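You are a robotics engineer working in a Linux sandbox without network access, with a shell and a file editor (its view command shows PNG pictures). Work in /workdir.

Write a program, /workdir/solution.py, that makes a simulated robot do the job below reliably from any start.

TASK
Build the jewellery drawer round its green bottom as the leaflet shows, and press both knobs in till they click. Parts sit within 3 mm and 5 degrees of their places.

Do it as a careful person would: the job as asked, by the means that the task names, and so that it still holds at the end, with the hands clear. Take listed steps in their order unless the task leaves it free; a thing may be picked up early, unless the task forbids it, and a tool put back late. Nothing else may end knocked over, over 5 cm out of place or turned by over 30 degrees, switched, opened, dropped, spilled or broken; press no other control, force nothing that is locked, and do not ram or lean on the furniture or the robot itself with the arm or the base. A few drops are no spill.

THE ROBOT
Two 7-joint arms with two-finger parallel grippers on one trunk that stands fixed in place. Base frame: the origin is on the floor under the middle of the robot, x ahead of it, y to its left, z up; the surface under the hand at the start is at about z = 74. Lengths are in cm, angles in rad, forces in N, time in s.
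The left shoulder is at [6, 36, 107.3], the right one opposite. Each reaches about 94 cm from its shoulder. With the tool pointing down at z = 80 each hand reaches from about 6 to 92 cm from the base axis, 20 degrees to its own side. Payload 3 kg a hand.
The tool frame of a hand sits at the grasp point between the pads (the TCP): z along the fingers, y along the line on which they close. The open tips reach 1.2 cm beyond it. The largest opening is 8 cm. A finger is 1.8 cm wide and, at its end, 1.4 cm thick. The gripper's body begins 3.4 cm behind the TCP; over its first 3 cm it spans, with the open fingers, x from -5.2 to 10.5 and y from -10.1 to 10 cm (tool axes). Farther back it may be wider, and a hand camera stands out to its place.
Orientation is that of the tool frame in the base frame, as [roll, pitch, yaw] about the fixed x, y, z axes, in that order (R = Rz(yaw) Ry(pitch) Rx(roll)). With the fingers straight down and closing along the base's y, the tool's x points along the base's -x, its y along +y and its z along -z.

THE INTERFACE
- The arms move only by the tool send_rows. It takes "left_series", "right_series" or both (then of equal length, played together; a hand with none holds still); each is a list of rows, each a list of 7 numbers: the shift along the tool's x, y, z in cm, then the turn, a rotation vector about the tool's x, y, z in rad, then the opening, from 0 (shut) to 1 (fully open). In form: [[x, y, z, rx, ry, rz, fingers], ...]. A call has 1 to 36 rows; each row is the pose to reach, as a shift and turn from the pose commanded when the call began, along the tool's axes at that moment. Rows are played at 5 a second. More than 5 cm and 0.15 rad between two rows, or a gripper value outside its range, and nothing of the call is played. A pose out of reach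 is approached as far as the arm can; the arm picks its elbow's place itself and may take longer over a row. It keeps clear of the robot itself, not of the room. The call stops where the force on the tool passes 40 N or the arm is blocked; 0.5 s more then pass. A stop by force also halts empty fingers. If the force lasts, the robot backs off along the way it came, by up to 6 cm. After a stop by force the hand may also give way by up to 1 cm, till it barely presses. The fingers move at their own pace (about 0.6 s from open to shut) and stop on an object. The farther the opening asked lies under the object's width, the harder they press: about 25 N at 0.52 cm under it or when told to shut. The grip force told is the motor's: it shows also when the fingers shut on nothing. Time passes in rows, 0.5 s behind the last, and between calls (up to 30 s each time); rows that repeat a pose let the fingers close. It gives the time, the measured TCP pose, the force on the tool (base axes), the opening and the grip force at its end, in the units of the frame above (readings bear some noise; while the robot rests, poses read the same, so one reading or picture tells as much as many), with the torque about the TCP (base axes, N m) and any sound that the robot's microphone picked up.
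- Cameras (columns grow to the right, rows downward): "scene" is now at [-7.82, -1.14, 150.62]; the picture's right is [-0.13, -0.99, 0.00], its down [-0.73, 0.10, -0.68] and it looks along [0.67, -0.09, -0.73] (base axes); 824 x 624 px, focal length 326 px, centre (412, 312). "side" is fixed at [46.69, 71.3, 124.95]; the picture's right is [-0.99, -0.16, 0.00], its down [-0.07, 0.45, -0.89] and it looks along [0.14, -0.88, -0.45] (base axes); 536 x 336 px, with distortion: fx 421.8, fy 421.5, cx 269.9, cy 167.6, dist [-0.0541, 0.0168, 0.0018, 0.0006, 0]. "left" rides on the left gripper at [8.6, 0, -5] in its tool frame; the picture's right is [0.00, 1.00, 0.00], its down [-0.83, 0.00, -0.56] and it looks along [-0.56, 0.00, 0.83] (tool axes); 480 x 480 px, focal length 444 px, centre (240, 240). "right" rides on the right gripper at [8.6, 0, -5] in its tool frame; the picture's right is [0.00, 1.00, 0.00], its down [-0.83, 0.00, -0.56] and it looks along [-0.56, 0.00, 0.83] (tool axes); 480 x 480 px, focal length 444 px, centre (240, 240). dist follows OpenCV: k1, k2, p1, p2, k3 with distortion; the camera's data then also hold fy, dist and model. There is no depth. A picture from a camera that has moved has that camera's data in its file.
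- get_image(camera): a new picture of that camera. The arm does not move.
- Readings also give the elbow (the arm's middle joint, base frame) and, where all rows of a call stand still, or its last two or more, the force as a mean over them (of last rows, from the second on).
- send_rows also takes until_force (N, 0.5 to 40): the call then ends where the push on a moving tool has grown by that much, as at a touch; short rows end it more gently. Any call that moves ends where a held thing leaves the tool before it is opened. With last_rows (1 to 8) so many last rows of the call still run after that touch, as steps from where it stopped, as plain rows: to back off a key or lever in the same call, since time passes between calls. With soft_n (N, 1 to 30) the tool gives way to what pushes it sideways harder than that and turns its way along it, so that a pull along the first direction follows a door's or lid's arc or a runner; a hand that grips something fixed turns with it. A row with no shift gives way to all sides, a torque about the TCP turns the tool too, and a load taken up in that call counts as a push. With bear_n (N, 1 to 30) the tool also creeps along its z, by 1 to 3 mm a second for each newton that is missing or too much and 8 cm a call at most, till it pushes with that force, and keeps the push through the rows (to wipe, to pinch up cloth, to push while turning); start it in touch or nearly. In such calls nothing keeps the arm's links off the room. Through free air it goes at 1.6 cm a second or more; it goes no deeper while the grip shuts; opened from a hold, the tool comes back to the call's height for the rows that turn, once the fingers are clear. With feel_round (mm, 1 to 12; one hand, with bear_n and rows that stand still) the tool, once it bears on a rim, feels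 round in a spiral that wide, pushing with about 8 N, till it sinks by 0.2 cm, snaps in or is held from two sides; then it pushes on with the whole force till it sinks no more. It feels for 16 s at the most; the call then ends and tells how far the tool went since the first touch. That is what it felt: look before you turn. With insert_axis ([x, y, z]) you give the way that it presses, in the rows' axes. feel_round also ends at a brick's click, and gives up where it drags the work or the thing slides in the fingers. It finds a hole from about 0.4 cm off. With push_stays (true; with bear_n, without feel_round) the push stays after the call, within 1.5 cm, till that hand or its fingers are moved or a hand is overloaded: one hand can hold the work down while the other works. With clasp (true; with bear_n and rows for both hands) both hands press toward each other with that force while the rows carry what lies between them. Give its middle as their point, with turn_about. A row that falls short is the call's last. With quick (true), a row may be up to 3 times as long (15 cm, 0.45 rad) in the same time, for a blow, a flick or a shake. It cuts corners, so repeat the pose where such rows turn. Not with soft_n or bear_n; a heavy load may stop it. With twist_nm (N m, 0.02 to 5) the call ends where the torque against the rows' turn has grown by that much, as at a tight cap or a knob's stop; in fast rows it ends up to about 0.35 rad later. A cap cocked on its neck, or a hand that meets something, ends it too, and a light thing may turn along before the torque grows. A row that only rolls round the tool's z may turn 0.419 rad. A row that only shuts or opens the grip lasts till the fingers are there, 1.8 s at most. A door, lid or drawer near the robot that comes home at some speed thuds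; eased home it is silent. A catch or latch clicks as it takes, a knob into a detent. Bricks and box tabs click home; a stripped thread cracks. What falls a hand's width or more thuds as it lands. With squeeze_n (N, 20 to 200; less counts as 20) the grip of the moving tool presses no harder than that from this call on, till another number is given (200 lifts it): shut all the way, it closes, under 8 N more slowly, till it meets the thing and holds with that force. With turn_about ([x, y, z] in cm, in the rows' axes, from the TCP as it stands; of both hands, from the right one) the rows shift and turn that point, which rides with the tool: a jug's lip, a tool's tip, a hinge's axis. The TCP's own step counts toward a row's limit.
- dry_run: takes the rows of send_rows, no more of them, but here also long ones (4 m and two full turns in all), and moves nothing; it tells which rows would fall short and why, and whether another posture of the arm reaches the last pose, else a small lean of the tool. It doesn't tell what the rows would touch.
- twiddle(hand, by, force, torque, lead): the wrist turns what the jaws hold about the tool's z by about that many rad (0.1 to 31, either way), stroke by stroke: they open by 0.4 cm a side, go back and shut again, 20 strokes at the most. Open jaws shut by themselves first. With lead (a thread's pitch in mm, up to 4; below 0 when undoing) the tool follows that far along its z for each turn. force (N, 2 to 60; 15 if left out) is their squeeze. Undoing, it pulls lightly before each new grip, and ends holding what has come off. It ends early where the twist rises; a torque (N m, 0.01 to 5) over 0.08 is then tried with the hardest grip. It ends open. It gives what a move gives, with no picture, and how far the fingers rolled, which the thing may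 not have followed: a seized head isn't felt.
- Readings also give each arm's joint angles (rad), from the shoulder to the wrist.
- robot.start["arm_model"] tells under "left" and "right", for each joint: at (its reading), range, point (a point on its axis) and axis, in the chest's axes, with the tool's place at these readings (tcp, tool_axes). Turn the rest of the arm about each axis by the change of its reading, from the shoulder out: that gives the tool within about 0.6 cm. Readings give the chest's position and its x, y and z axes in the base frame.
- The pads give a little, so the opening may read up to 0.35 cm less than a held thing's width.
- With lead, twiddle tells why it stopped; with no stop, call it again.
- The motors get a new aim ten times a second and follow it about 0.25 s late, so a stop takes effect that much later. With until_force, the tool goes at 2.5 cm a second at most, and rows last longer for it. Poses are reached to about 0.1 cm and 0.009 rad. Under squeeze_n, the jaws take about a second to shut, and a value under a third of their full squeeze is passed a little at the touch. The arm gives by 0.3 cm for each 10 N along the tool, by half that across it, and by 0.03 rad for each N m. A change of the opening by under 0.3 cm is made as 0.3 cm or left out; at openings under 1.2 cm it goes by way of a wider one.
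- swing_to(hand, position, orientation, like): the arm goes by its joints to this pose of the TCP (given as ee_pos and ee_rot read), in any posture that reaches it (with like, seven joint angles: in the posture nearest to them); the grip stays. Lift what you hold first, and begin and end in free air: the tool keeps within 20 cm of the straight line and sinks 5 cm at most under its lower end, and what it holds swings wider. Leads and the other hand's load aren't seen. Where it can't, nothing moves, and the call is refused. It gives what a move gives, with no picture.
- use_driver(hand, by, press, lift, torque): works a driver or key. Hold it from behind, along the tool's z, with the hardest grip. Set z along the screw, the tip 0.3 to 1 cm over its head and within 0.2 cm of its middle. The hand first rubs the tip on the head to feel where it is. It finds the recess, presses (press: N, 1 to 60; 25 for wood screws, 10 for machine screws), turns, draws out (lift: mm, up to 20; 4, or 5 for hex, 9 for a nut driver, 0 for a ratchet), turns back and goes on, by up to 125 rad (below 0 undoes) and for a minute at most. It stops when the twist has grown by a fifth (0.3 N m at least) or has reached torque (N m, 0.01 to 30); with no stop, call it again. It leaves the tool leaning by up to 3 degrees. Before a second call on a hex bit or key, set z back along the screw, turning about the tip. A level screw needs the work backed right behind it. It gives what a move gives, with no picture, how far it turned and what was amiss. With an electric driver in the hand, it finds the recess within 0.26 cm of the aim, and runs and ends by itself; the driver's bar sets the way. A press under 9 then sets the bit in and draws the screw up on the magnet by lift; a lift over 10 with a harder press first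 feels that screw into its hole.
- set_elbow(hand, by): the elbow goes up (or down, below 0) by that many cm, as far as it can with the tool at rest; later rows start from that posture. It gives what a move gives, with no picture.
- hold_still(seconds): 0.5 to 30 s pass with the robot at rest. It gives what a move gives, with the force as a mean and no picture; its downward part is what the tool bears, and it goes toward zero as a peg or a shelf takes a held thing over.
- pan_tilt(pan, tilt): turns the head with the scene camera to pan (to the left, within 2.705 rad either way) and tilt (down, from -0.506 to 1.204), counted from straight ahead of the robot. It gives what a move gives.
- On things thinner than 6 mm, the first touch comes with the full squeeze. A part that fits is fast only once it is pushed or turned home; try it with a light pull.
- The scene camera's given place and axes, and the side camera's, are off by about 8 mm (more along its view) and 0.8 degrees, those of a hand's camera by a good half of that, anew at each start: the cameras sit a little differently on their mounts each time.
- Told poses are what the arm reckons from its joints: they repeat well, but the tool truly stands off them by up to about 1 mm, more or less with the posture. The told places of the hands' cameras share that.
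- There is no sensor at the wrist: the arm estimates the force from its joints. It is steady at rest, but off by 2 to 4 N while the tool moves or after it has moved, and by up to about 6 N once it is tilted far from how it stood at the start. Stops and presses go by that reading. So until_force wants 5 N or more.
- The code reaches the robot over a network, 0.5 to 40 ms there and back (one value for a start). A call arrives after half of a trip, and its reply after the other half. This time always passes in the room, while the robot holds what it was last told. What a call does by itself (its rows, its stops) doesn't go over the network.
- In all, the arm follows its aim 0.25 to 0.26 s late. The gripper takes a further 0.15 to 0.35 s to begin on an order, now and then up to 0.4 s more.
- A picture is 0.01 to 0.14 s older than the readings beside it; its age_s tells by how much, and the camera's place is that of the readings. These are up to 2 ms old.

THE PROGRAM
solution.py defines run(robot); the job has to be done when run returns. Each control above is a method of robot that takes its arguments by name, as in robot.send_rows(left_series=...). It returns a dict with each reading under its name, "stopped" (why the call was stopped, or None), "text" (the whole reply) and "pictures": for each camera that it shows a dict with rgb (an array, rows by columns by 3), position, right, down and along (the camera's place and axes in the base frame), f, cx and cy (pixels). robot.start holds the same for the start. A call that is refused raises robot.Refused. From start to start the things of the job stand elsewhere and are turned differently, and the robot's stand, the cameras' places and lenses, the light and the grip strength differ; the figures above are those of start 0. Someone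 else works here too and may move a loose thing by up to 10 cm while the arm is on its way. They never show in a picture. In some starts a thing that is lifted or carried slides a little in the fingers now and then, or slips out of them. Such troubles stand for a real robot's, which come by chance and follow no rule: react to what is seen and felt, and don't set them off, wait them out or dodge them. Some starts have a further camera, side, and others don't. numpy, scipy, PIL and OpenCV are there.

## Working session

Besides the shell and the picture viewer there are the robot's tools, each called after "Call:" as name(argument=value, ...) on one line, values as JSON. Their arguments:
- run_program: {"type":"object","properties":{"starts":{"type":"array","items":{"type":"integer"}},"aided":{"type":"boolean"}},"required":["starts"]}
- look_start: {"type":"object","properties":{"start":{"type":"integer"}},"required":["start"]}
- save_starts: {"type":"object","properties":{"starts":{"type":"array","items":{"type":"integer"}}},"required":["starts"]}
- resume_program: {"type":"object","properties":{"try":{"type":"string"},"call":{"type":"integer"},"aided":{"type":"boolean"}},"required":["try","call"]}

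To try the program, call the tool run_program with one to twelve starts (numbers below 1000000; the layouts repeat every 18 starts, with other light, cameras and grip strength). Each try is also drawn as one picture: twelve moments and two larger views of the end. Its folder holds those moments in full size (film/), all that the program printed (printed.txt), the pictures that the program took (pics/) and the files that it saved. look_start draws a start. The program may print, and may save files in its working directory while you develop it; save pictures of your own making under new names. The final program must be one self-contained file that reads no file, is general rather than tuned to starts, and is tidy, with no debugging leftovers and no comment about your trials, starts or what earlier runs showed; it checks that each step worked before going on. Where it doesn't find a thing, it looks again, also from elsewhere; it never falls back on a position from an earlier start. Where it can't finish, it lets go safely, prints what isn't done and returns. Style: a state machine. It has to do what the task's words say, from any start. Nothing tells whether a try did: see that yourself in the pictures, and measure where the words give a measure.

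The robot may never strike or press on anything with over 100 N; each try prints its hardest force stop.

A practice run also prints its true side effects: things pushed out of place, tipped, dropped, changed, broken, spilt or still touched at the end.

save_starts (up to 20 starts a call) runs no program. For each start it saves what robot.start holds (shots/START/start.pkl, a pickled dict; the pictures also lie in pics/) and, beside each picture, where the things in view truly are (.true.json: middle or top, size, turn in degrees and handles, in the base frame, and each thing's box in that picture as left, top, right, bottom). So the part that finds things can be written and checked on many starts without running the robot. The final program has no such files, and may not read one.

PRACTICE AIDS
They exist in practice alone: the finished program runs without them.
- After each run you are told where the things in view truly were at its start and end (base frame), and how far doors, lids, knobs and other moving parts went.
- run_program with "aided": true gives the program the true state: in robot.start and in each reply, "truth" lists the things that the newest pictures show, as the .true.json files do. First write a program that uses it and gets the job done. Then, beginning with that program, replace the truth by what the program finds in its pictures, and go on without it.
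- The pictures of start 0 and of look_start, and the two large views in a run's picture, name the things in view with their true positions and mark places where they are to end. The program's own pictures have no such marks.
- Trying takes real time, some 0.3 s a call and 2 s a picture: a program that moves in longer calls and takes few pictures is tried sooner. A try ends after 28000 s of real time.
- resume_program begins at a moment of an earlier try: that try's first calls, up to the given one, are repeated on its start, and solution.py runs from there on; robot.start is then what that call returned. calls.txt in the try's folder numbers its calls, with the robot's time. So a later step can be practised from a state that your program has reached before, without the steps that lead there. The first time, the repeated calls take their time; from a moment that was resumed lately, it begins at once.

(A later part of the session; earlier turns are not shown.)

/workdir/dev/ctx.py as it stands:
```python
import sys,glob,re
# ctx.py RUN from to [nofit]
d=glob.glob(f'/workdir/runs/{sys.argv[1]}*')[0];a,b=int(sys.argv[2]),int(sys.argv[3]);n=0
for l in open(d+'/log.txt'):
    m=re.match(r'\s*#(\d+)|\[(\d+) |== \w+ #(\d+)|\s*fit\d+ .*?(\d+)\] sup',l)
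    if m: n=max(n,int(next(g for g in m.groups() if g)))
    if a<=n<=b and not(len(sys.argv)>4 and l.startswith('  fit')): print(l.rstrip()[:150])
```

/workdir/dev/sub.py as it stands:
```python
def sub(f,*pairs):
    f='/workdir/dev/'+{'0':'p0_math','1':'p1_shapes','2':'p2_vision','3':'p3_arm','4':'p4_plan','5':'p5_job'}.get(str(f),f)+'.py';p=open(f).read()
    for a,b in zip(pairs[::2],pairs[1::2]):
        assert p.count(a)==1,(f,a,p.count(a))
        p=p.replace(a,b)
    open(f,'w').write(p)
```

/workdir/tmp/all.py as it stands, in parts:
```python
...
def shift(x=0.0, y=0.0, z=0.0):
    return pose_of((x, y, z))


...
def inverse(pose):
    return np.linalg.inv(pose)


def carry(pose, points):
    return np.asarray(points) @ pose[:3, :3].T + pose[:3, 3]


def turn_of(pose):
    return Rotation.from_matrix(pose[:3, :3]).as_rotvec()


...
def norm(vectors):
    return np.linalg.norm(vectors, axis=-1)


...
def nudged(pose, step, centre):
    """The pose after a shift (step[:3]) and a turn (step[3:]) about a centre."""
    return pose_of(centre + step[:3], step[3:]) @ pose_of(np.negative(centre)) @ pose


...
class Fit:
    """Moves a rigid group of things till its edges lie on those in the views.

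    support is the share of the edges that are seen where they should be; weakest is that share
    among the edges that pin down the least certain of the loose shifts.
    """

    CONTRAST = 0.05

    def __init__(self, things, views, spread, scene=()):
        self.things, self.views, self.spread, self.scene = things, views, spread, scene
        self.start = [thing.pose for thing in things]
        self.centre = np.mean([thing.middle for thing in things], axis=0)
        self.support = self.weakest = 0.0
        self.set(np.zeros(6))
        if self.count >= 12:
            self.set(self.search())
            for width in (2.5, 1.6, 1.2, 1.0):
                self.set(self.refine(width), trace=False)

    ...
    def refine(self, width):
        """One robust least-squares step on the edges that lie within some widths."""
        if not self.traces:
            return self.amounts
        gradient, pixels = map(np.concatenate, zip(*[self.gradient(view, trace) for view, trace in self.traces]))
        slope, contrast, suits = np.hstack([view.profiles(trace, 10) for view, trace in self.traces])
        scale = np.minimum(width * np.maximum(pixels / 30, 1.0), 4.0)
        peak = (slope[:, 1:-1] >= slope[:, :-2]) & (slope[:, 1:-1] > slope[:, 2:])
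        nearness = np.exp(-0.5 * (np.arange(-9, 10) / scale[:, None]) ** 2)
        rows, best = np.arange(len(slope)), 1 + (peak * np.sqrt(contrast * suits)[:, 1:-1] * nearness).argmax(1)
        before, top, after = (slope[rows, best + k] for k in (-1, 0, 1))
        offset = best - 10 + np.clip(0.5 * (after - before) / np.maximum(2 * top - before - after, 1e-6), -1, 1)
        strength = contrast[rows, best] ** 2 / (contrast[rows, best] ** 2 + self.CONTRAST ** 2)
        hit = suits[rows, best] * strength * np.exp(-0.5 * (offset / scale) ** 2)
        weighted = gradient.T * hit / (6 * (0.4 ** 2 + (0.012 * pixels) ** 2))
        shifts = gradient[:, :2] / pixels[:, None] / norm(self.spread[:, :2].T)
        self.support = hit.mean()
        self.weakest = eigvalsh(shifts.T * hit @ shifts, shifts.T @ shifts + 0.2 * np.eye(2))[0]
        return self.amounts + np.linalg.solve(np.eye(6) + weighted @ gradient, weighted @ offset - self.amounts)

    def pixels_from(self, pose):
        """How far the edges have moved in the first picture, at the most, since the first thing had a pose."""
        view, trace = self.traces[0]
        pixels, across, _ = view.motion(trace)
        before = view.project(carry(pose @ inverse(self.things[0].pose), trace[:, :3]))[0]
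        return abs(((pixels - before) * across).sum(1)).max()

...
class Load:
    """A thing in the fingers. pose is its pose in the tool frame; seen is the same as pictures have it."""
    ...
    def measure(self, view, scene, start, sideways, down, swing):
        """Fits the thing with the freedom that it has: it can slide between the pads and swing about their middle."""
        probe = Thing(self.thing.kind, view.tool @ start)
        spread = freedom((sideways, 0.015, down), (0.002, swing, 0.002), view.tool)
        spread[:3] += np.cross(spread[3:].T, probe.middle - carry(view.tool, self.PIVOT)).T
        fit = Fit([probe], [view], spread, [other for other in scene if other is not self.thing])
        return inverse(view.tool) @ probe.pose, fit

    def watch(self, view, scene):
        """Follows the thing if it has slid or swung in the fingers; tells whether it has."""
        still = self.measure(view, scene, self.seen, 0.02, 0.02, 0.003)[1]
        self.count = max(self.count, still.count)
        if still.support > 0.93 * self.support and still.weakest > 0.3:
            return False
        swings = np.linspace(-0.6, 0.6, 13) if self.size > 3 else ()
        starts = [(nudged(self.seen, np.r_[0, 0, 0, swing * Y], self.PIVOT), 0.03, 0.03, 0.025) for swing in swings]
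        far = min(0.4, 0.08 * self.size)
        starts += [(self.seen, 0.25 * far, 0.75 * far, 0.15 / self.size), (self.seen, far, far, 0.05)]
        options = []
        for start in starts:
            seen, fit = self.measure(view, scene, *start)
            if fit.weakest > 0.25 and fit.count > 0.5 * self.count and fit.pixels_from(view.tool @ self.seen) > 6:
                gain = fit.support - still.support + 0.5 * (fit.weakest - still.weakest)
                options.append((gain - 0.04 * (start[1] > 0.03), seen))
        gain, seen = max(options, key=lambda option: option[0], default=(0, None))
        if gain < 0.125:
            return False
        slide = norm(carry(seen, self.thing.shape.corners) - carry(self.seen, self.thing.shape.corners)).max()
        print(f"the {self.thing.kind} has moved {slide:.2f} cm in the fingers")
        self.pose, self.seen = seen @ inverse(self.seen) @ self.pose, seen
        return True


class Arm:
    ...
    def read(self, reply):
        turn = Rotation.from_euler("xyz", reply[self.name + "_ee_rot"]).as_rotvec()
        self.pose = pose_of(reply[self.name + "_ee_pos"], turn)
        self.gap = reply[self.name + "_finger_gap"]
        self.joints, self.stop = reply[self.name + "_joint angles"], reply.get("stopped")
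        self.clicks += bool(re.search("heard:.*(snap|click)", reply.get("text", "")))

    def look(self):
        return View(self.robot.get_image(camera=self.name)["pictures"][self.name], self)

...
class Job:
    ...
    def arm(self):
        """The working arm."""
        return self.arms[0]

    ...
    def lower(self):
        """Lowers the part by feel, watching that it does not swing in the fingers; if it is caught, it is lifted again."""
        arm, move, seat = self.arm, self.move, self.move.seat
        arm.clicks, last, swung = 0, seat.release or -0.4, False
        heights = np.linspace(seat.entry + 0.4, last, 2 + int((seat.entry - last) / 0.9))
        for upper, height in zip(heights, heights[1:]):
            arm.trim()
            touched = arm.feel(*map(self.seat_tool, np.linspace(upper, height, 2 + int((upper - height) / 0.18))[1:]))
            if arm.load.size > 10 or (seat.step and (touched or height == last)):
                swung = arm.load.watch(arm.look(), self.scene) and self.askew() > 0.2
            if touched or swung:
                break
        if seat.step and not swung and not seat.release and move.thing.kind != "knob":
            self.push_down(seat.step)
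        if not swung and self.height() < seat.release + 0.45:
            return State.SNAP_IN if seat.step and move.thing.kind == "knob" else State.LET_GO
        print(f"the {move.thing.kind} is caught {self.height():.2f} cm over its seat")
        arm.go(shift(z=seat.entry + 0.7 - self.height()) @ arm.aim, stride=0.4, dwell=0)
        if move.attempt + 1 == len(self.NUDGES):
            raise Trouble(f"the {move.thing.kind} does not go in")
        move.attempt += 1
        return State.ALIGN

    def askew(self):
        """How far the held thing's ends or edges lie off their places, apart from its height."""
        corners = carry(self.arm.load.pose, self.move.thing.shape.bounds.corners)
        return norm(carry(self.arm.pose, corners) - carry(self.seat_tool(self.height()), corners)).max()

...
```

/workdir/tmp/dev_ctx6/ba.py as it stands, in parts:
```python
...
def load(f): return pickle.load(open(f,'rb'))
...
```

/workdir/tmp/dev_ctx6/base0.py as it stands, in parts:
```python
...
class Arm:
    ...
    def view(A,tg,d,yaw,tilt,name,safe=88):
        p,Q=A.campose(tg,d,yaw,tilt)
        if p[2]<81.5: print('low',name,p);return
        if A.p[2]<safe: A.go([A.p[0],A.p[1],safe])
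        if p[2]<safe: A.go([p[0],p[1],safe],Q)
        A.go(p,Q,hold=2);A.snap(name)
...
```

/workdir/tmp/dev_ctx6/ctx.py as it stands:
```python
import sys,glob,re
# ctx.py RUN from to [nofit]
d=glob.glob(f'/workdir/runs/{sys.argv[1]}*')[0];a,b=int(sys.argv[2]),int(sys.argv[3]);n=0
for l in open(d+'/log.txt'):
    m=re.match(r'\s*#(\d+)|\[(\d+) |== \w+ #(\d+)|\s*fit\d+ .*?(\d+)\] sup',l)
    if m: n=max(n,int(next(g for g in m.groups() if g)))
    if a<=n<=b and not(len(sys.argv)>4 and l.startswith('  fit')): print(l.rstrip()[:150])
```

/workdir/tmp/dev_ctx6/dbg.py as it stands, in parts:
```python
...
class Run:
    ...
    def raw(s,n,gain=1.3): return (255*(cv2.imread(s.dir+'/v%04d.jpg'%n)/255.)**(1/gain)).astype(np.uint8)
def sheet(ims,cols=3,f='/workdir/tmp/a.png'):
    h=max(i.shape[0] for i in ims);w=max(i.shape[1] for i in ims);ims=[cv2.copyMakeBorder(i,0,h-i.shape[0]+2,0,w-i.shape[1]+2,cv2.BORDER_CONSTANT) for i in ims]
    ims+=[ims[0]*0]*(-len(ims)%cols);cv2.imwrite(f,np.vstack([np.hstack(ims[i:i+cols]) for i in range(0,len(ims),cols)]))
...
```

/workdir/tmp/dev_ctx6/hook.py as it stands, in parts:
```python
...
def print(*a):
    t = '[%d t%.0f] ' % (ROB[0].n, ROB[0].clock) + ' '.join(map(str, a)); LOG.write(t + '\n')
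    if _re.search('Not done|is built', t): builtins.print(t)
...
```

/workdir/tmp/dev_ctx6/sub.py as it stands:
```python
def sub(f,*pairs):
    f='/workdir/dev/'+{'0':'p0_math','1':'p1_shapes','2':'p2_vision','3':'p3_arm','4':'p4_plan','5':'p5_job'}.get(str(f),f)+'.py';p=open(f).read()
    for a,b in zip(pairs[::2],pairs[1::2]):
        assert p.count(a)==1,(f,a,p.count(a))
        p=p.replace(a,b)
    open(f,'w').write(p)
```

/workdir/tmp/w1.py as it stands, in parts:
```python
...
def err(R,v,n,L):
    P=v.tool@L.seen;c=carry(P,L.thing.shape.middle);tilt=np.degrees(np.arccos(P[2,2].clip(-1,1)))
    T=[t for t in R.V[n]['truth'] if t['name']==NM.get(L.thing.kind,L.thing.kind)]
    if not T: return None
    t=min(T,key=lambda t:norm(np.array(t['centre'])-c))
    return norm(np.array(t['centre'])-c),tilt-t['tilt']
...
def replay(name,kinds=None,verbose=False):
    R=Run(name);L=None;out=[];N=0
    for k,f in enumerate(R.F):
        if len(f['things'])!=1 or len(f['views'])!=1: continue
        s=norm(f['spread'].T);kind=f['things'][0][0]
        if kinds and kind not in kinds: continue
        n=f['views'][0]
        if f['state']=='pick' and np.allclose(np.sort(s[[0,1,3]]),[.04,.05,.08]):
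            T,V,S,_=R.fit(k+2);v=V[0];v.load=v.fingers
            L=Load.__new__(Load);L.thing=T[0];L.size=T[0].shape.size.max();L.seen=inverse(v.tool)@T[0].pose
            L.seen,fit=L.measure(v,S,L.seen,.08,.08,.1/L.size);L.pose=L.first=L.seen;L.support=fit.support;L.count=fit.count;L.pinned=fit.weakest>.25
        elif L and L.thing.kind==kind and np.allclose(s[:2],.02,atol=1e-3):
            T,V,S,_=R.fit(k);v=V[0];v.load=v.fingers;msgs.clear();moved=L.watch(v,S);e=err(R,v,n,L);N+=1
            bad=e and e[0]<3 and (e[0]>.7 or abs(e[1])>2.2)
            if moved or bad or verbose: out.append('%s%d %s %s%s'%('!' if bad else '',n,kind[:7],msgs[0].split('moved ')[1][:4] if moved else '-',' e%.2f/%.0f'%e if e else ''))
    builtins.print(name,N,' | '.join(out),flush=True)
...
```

```bash
cd /workdir && export OMP_NUM_THREADS=1 OPENBLAS_NUM_THREADS=1 && sed -i 's/np.allclose(np.sort(s\[\[0,1,3\]\]),\[.04,.05,.08\])/np.allclose(np.sort(s)[3:],[.04,.05,.08])/' tmp/w1.py && (timeout 560 python3 tmp/w1.py 021_start38 021_start40 021_start41 021_start43 018_start38 018_start40 > tmp/o1.txt 2>&1 &) ; timeout 560 python3 tmp/w1.py 021_start45 021_start46 021_start47 021_start48 018_start44 018_start37 > tmp/o2.txt 2>&1; sleep 15; cat tmp/o1.txt tmp/o2.txt
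```

```text
021_start38 93 251 long di 0.46 e0.31/0 | 331 short d 0.37 e0.29/-2 | !433 roll - e0.16/2 | !435 roll - e0.14/2 | !443 roll - e0.13/2
021_start40 123 !313 short d 0.28 e0.25/3 | 318 short d 0.38 e0.32/1 | !371 short d 0.56 e0.30/4 | !374 short d - e0.32/4 | !377 short d - e0.31/4 | 379 short d 0.76 e0.25/-2 | !395 short d 0.52 e0.32/3 | !398 short d - e0.33/3 | !401 short d - e0.29/3 | 403 short d 0.80 e0.26/-1 | !418 short d 0.54 e0.34/3 | 421 short d 0.98 e0.32/1
021_start41 92 !495 pillow - e0.18/2 | !497 pillow - e0.20/2 | !504 pillow - e0.25/2
021_start43 71 !306 short d - e0.47/-4 | 308 short d 0.35 e0.35/-2 | !348 short d - e0.29/-3 | !350 short d - e0.26/-3 | !355 short d - e0.19/-3 | !357 short d - e0.22/-3 | !365 short d - e0.27/2 | 390 roll 0.35 e0.16/0
018_start38 70 292 short d 0.26 e0.14/-0 | 294 short d 0.86 e0.08/-1 | 303 short d 0.36 e0.14/-2 | !306 short d - e0.14/-2 | !312 short d - e0.18/-4 | !314 short d - e0.48/-11 | !316 short d - e0.68/-17 | !318 short d - e0.78/-19 | 322 short d 3.02 e0.06/1 | 366 short d 0.15 e0.17/1
018_start40 113 165 face 0.23 e0.61/0
021_start45 99 
021_start46 89 328 short d 0.33 e0.09/-1
021_start47 91 259 long di 0.80 e0.06/-0
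021_start48 97 !328 short d - e1.67/-17 | !330 short d - e1.66/-17 | !333 short d - e1.69/-17 | !335 short d - e1.71/-18 | !337 short d - e1.49/-13 | !340 short d - e1.54/-11 | !343 short d - e1.51/3 | !345 short d - e1.54/7 | !347 short d - e1.55/9 | !349 short d - e1.54/11 | !351 short d - e1.52/11 | !353 short d - e1.51/12 | 414 roll 0.42 e0.08/-1 | 449 roll 0.29 e0.07/0
018_start44 97 
018_start37 91 178 right s 0.69 e0.10/0
```

```bash
cd /workdir && export OMP_NUM_THREADS=1 OPENBLAS_NUM_THREADS=1 && python3 dev/ctx.py 021_start48 320 330 | cut -c1-150 | tail -42; python3 - <<'E'
exec(open('dev/dbg.py').read())
R=Run('021_start48')
ns=[n for n in R.V if 322<n<341];print(ns)
sheet([R.raw(n) for n in ns[:6]])
for n in ns:
    for t in R.V[n]['truth']:
        if 'short divider' in t['name'] and t['centre'][2]>75.55 and norm(np.array(t['centre'])[:2]-R.V[n]['tool'][:2,3])<4: print(n,t['name'],t['centre'],t['yaw'],t['tilt'],t['foot_top_z'],R.V[n]['tool'][:3,3])
E
```

```text
  fit165 short divider [324] sup 0.70/0.32 n 38 [-0.05  0.01  0.05] [-0.     0.002 -0.001]
  fit166 short divider [324] sup 0.66/0.31 n 42 [-0.05  0.    0.05] [-0.     0.001 -0.   ]
  #325 t419 l n4  p[66.7  28.87 77.78] F[-0. -1. -0.] gap0.55
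== approach #325
  #326 t420 l n4  p[66.65 28.88 83.56] F[ 0. -1. -2.] gap0.50
  #327 t423 l n10  p[62.58  6.28 86.82] F[-1. -1. -1.] gap0.50
  fit167 short divider [328] sup 0.52/0.16 n 62 [-0.03 -0.01 -0.01] [-0.001 -0.     0.001]
  fit168 short divider [328] sup 0.42/0.03 n 28 [ 0.   -0.02 -0.  ] [-0.     0.001  0.001]
  fit169 short divider [328] sup 0.37/0.02 n 28 [-0.   -0.01  0.  ] [-0.    -0.001  0.001]
  fit170 short divider [328] sup 0.40/0.05 n 32 [ 0.   -0.01 -0.  ] [-0.     0.004  0.001]
  fit171 short divider [328] sup 0.56/0.11 n 45 [-0.06 -0.02 -0.07] [-0.001  0.031  0.002]
  fit172 short divider [328] sup 0.59/0.14 n 48 [-0.04 -0.02 -0.03] [-0.001  0.017  0.002]
  fit173 short divider [328] sup 0.62/0.19 n 48 [-0.03 -0.02 -0.03] [-0.001  0.017  0.002]
  fit174 short divider [328] sup 0.63/0.17 n 46 [-0.03 -0.02 -0.  ] [-0.    -0.009  0.002]
  fit175 short divider [328] sup 0.52/0.14 n 46 [ 0.   -0.01 -0.01] [-0.     0.008  0.001]
  fit176 short divider [328] sup 0.39/0.06 n 46 [ 0.   -0.01 -0.01] [0.    0.003 0.001]
  fit177 short divider [328] sup 0.37/0.11 n 39 [ 0.   -0.01 -0.01] [0.    0.01  0.001]
  fit178 short divider [328] sup 0.40/0.07 n 24 [ 0.01 -0.01  0.  ] [ 0.    -0.005  0.   ]
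  fit179 short divider [328] sup 0.33/0.11 n 24 [ 0.04 -0.01  0.02] [ 0.001 -0.034  0.001]
  fit180 short divider [328] sup 0.37/0.00 n 16 [-0.05 -0.01 -0.03] [0.    0.048 0.001]
  fit181 short divider [328] sup 0.62/0.18 n 48 [-0.04 -0.02 -0.09] [-0.001  0.001  0.002]
  fit182 short divider [328] sup 0.65/0.19 n 46 [-0.05 -0.02 -0.28] [-0.001  0.048  0.002]
  fit183 6 [328] sup 0.71/0.68 n 885 [-0.01 -0.02 -0.06] [-0.     0.    -0.001]
== align #328
  #329 t425 l n8  p[62.53  6.25 82.7 ] F[-0. -0.  0.] gap0.50
  fit184 short divider [330] sup 0.66/0.21 n 46 [-0.02 -0.01 -0.01] [-0.001 -0.001  0.001]
  fit185 short divider [330] sup 0.43/0.02 n 28 [-0.   -0.01 -0.  ] [-0.     0.001  0.001]
  fit186 short divider [330] sup 0.37/0.03 n 32 [ 0.   -0.01 -0.  ] [-0.     0.004  0.001]
  fit187 short divider [330] sup 0.47/0.07 n 32 [-0.07 -0.01 -0.11] [-0.     0.055  0.   ]
  fit188 short divider [330] sup 0.60/0.14 n 43 [-0.04 -0.01 -0.05] [-0.001  0.028  0.001]
  fit189 short divider [330] sup 0.61/0.17 n 48 [-0.01 -0.01 -0.02] [-0.001  0.014  0.001]
  fit190 short divider [330] sup 0.66/0.18 n 46 [-0.01 -0.01 -0.02] [-0.001  0.015  0.001]
  fit191 short divider [330] sup 0.67/0.22 n 46 [-0.01 -0.01 -0.  ] [-0.001 -0.007  0.001]
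  fit192 short divider [330] sup 0.62/0.16 n 46 [ 0.   -0.    0.04] [-0.    -0.054  0.001]
  fit193 short divider [330] sup 0.53/0.12 n 46 [ 0.05 -0.    0.07] [ 0.    -0.068  0.   ]
  fit194 short divider [330] sup 0.36/0.08 n 41 [ 0.   -0.   -0.01] [ 0.     0.009 -0.   ]
  fit195 short divider [330] sup 0.42/0.11 n 24 [ 0.01  0.   -0.  ] [ 0.    -0.001 -0.   ]
  fit196 short divider [330] sup 0.33/0.04 n 24 [ 0.03 -0.    0.02] [ 0.    -0.025  0.   ]
  fit197 short divider [330] sup 0.45/0.01 n 16 [-0.07 -0.01 -0.04] [0.    0.062 0.   ]
  fit198 short divider [330] sup 0.68/0.22 n 46 [ 0.01 -0.01 -0.12] [-0.001  0.002  0.001]
  fit199 short divider [330] sup 0.69/0.22 n 46 [ 0.04 -0.01 -0.23] [-0.001  0.013  0.001]
  fit200 6 [328, 330] sup 0.68/0.65 n 1472 [-0.    0.01 -0.05] [-0.    -0.     0.001]
[324, 328, 330, 333, 335, 337, 340]
324 short divider [68.3, 28.8, 75.6] -90.0 0 [74.3, 76.8] [66.67 28.84 76.63]
328 short divider [63.8, 6.2, 84.1] -89.0 21 [80.7, 87.5] [62.58  6.28 86.82]
330 short divider [63.7, 6.2, 80.0] -89.0 21 [76.6, 83.4] [62.53  6.25 82.7 ]
333 short divider [64.0, 6.2, 78.5] -89.0 21 [75.1, 81.9] [62.82  6.26 81.23]
335 short divider [64.1, 6.2, 77.6] -89.0 19 [74.5, 80.8] [62.73  6.25 80.31]
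337 short divider [64.1, 6.2, 77.1] -89.0 13 [74.5, 79.7] [62.58  6.2  79.56]
340 short divider [63.7, 6.2, 80.8] -89.0 12 [78.3, 83.4] [62.23  6.23 83.29]
```

View /workdir/tmp/a.png

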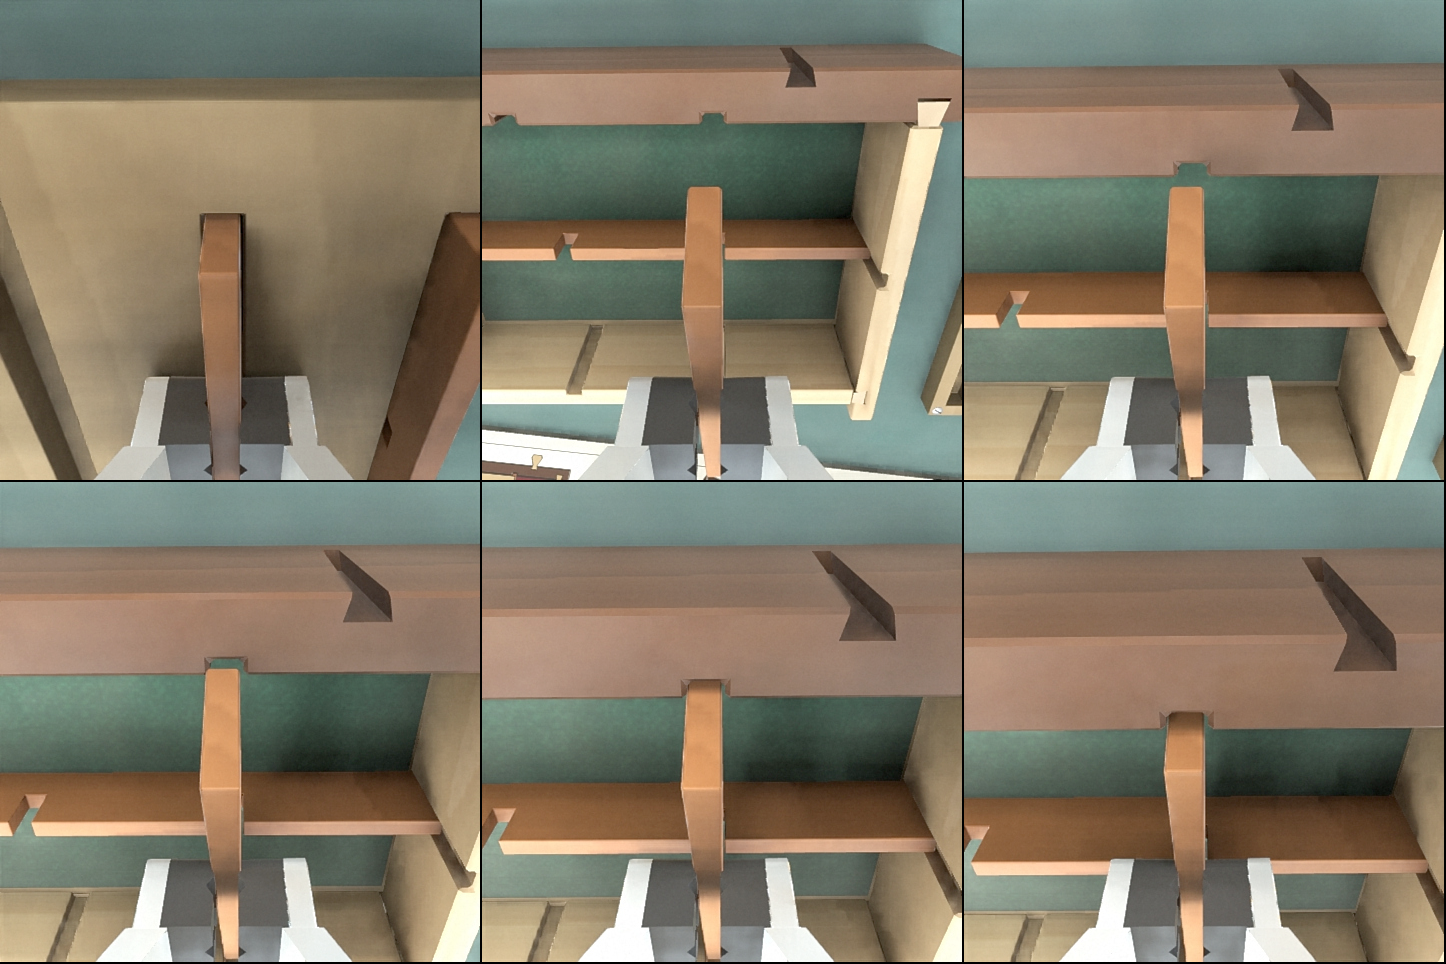

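```bash
cd /workdir && export OMP_NUM_THREADS=1 OPENBLAS_NUM_THREADS=1 && cat > tmp/q.py <<'E'
exec(open('/workdir/tmp/w1.py').read())
print=builtins.print
R=Run('021_start48')
T,V,S,_=R.fit(166);v=V[0];v.load=v.fingers
L=Load.__new__(Load);L.thing=T[0];L.size=12.4;L.seen=inverse(v.tool)@T[0].pose;seen0=L.seen
for k in (167,184):
    T,V,S,f=R.fit(k);v=V[0];v.load=v.fingers;out=[];t0=time.time()
    for sw,dn in itertools.product(np.linspace(-.6,.6,9),(0,.6,1.2)):
        seen,fit=L.measure(v,S,shift(z=dn)@nudged(seen0,np.r_[0,0,0,sw*Y],L.PIVOT),.2,.15,.035)
        seen,fit=L.measure(v,S,seen,.1,.1,.025)
        L.seen=seen;d=seen@inverse(seen0);out.append((fit.support+.5*fit.weakest,fit.support,fit.weakest,fit.count,(carry(d,L.PIVOT)-L.PIVOT).round(2),turn_of(d)[1].round(2),np.round(err(R,v,f['views'][0],L),2)))
    print(time.time()-t0)
    for o in sorted(out,key=lambda o:-o[0])[:9]: print('%.2f %.2f %.2f'%o[:3],*o[3:])
E
python3 tmp/q.py
```

```text
0.631192684173584
1.16 0.87 0.57 51 [-0.06 -0.01  1.05] 0.28 [ 0.26 -1.29]
1.06 0.79 0.54 49 [-0.   -0.01  1.13] 0.32 [0.22 0.78]
1.00 0.72 0.58 80 [-0.08 -0.02  1.16] 0.29 [ 0.15 -0.59]
0.97 0.70 0.55 80 [-0.06 -0.02  1.07] 0.28 [ 0.24 -1.26]
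0.88 0.68 0.40 55 [ 0.   -0.01  0.72] 0.23 [ 0.65 -4.4 ]
0.84 0.69 0.29 27 [ 0.3  -0.01  1.62] 0.52 [ 0.93 12.33]
0.83 0.65 0.37 51 [ 0.06 -0.02  0.53] 0.21 [ 0.86 -5.48]
0.82 0.68 0.29 27 [ 0.33 -0.01  1.58] 0.52 [ 0.93 12.49]
0.79 0.61 0.35 49 [ 0.12 -0.02  0.31] 0.18 [ 1.12 -7.01]
0.6162283420562744
1.23 0.93 0.61 51 [-0.11 -0.    1.12] 0.29 [ 0.15 -0.88]
1.07 0.76 0.62 81 [-0.13 -0.01  1.21] 0.3 [ 0.08 -0.28]
1.05 0.74 0.61 80 [-0.1   0.01  1.06] 0.28 [ 0.22 -1.3 ]
1.02 0.73 0.58 82 [-0.1  -0.    1.11] 0.29 [ 0.16 -0.86]
0.91 0.73 0.35 27 [ 0.26 -0.    1.65] 0.52 [ 0.9  12.47]
0.90 0.82 0.16 51 [-0.04 -0.01  1.42] 0.38 [0.32 4.5 ]
0.89 0.68 0.42 53 [-0.03  0.01  0.7 ] 0.22 [ 0.64 -4.5 ]
0.81 0.69 0.23 46 [-0.03 -0.01  0.13] 0.01 [  1.52 -17.01]
0.77 0.68 0.19 48 [-0.07 -0.    0.38] 0.1 [  1.13 -11.72]
```

```bash
cd /workdir && export OMP_NUM_THREADS=1 OPENBLAS_NUM_THREADS=1 && cat > tmp/e.py <<'E'
exec(open('/workdir/dev/sub.py').read())
sub(2,'''        self.weakest = eigvalsh(shifts.T * hit @ shifts, shifts.T @ shifts + 0.2 * np.eye(2))[0]
''','''        self.weakest = eigvalsh(shifts.T * hit @ shifts, shifts.T @ shifts + 0.2 * np.eye(2))[0]
        self.doubt = eigvalsh(shifts.T * (1 - hit) @ shifts, shifts.T @ shifts + 0.2 * np.eye(2))[1]
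''','''self.support = self.weakest = 0.0''','''self.support = self.weakest = self.doubt = 0.0''',
'''    among the edges that pin down the least certain of the loose shifts.
''','''    among the edges that pin down the least certain of the loose shifts; doubt is the greatest
    share of missing edges among those that pin down one.
''')
sub(3,'''        swings = np.linspace(-0.6, 0.6, 13) if self.size > 3 else ()
        starts = [(nudged(self.seen, np.r_[0, 0, 0, swing * Y], self.PIVOT), 0.03, 0.03, 0.025) for swing in swings]
        far = min(0.4, 0.08 * self.size)
        starts += [(self.seen, 0.25 * far, 0.75 * far, 0.15 / self.size), (self.seen, far, far, 0.05)]
        options = []
        for start in starts:
            seen, fit = self.measure(view, scene, *start)
            if fit.weakest > 0.25 and fit.count > 0.5 * self.count and fit.pixels_from(view.tool @ self.seen) > 6:
                gain = fit.support - still.support + 0.5 * (fit.weakest - still.weakest)
                options.append((gain - 0.04 * (start[1] > 0.03), seen))
''','''        far = min(0.4, 0.08 * self.size)
        starts = [(0, 0, (0.25 * far, 0.75 * far, 0.15 / self.size), 0.04), (0, 0, (far, far, 0.05), 0.04)]
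        if self.size > 3:
            starts += [(0, swing, (0.03, 0.03, 0.025), 0) for swing in np.linspace(-0.6, 0.6, 13)]
            starts += [(drop, swing, (0.2, 0.15, 0.035), 0.1)
                       for drop in (0.6, 1.2) for swing in np.linspace(-0.6, 0.6, 9)]
        options, present = [], still.support + 0.25 * (still.weakest + 1 - still.doubt)
        for drop, swing, spread, handicap in starts:
            seen, fit = self.measure(view, scene, nudged(self.seen, np.r_[drop * Z, swing * Y], self.PIVOT), *spread)
            if handicap and fit.weakest > 0.25:
                seen, fit = self.measure(view, scene, seen, 0.1, 0.1, 0.3 / self.size)
            if fit.weakest > 0.25 and fit.count > 0.5 * self.count and fit.pixels_from(view.tool @ self.seen) > 6:
                options.append((fit.support + 0.5 * fit.weakest - present - handicap, seen))
''')
E
python3 tmp/e.py; sed -n 1,113p dev/p0_math.py | grep -n -A4 "def nudged"; (timeout 575 python3 tmp/w1.py 021_start38 021_start40 021_start41 021_start43 018_start38 018_start40 > tmp/o1.txt 2>&1 &) ; timeout 560 python3 tmp/w1.py 021_start48 021_start45 021_start46 021_start47  018_start44 018_start37 > tmp/o2.txt 2>&1; sleep 15; cat tmp/o1.txt tmp/o2.txt
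```

```text
92:def nudged(pose, step, centre):
93-    """The pose after a shift (step[:3]) and a turn (step[3:]) about a centre."""
94-    return pose_of(centre + step[:3], step[3:]) @ pose_of(np.negative(centre)) @ pose
95-
96-
021_start38 93 251 long di 0.46 e0.31/0 | !329 short d 0.45 e0.42/-2 | !331 short d - e0.36/-2 | !334 short d - e0.41/-2 | !433 roll - e0.16/2 | !435 roll - e0.14/2 | !443 roll - e0.13/2
021_start40 123 !313 short d 0.28 e0.25/3 | 318 short d 0.38 e0.32/1 | 379 short d 0.34 e0.22/-1 | 403 short d 0.25 e0.23/-1
021_start41 92 !495 pillow - e0.18/2 | !497 pillow - e0.20/2 | !504 pillow - e0.25/2
021_start43 71 !306 short d - e0.47/-4 | !308 short d - e0.42/-4 | 313 short d 0.25 e0.42/-2 | !315 short d - e0.37/-2 | !348 short d - e0.29/-3 | !350 short d - e0.26/-3 | !355 short d - e0.19/-3 | !357 short d - e0.22/-3 | !365 short d - e0.27/2 | 390 roll 0.38 e0.14/0
018_start38 70 292 short d 0.26 e0.14/-0 | 294 short d 0.86 e0.08/-1 | 303 short d 0.36 e0.14/-2 | !306 short d - e0.14/-2 | !312 short d - e0.18/-4 | !314 short d - e0.48/-11 | !316 short d - e0.68/-17 | !318 short d - e0.78/-19 | 322 short d 3.02 e0.06/1 | !366 short d 1.21 e0.27/-7 | !368 short d - e0.30/-7 | !370 short d - e0.27/-6 | !372 short d - e0.29/-6
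018_start40 113 165 face 0.24 e0.61/0
021_start48 97 328 short d 3.18 e0.22/-2 | 337 short d 0.27 e0.23/0 | 414 roll 0.42 e0.08/-1 | 449 roll 0.26 e0.08/0
021_start45 99 !421 roll 0.31 e0.24/4 | !423 roll - e0.27/-4 | !429 roll - e0.28/-5
021_start46 89 328 short d 0.37 e0.08/-1
021_start47 91 259 long di 0.77 e0.07/0
018_start44 97 
018_start37 91 178 right s 0.69 e0.10/0
```

```bash
cd /workdir && export OMP_NUM_THREADS=1 OPENBLAS_NUM_THREADS=1 && cat > tmp/e.py <<'E'
exec(open('/workdir/dev/sub.py').read())
sub(3,'''    def watch(self, view, scene):
        """Follows the thing if it has slid or swung in the fingers; tells whether it has."""''','''    def watch(self, view, scene, drops=(0.6, 1.2)):
        """Follows the thing if it has slid, swung or dropped some way in the fingers; tells whether it has."""''',
'''                       for drop in (0.6, 1.2) for swing in np.linspace(-0.6, 0.6, 9)]''','''                       for drop in drops for swing in np.linspace(-0.6, 0.6, 9)]''')
sub(5,'''arm.load.watch(arm.look(), self.scene) and self.askew() > 0.2''','''arm.load.watch(arm.look(), self.scene, drops=()) and self.askew() > 0.2''')
E
python3 tmp/e.py; sed -i "s/moved=L.watch(v,S)/moved=L.watch(v,S,*([()] if f['state']=='lower' else []))/" tmp/w1.py; cat > tmp/q.py <<'E'
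exec(open('/workdir/dev/dbg.py').read())
ims=[]
for r,ns in (('021_start38',(320,336)),('021_start45',(414,430)),('021_start43',(298,316))):
    R=Run(r)
    for n in R.V:
        if ns[0]<n<ns[1] and R.V[n]['gap']<1.9:
            T=R.V[n]['tool'];t=min(R.V[n]['truth'],key=lambda t:norm(np.array(t['centre'])-T[:3,3]))
            print(r,n,R.V[n]['state'],t['name'],carry(inverse(T),np.array(t['centre'])).round(2),t['tilt'],'lean %.1f'%np.degrees(np.arcsin(T[2,0])),R.V[n]['gap']);ims.append(cv2.resize(R.raw(n),(320,320)))
sheet(ims,5)
E
python3 tmp/q.py
```

```text
021_start38 325 pick short divider [-1.61  0.    1.03] 0 lean 0.0 0.58
021_start38 329 approach short divider [-1.56 -0.07  1.11] 4 lean 3.6 0.58
021_start38 331 align short divider [-1.55 -0.03  1.06] 4 lean 3.6 0.58
021_start38 334 lower short divider [-1.59  0.    1.1 ] 4 lean 3.6 0.58
021_start43 302 pick short divider [-1.64  0.04  1.02] 0 lean -0.2 0.56
021_start43 306 approach short divider [-1.6   0.07  1.46] 8 lean 3.4 0.56
021_start43 308 align short divider [-1.6  -0.    1.42] 8 lean 3.3 0.56
021_start43 313 lower short divider [-1.62  0.02  1.45] 5 lean 1.0 0.56
021_start43 315 lower short divider [-1.57  0.06  1.41] 3 lean -1.4 0.56
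```

View /workdir/tmp/a.png

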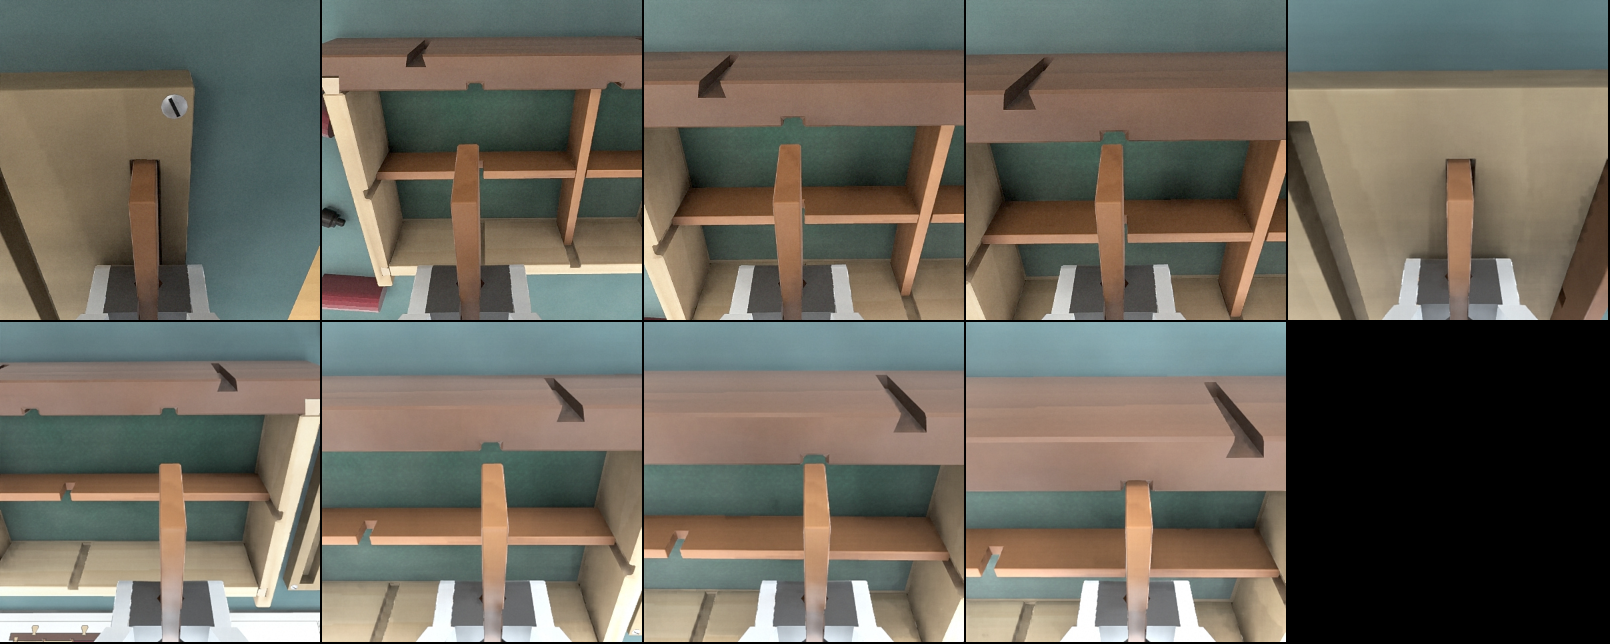

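```bash
cd /workdir && wc -l dev/p*.py && cat dev/p0.py dev/p1.py
```

```text
   113 dev/p0_math.py
   402 dev/p1_shapes.py
   433 dev/p2_vision.py
   211 dev/p3_arm.py
   464 dev/p4_plan.py
   724 dev/p5_job.py
  2347 totalcat: dev/p0.py: No such file or directory
cat: dev/p1.py: No such file or directory
```

```bash
cd /workdir && cat dev/p2.py
```

```text
cat: dev/p2.py: No such file or directory
```

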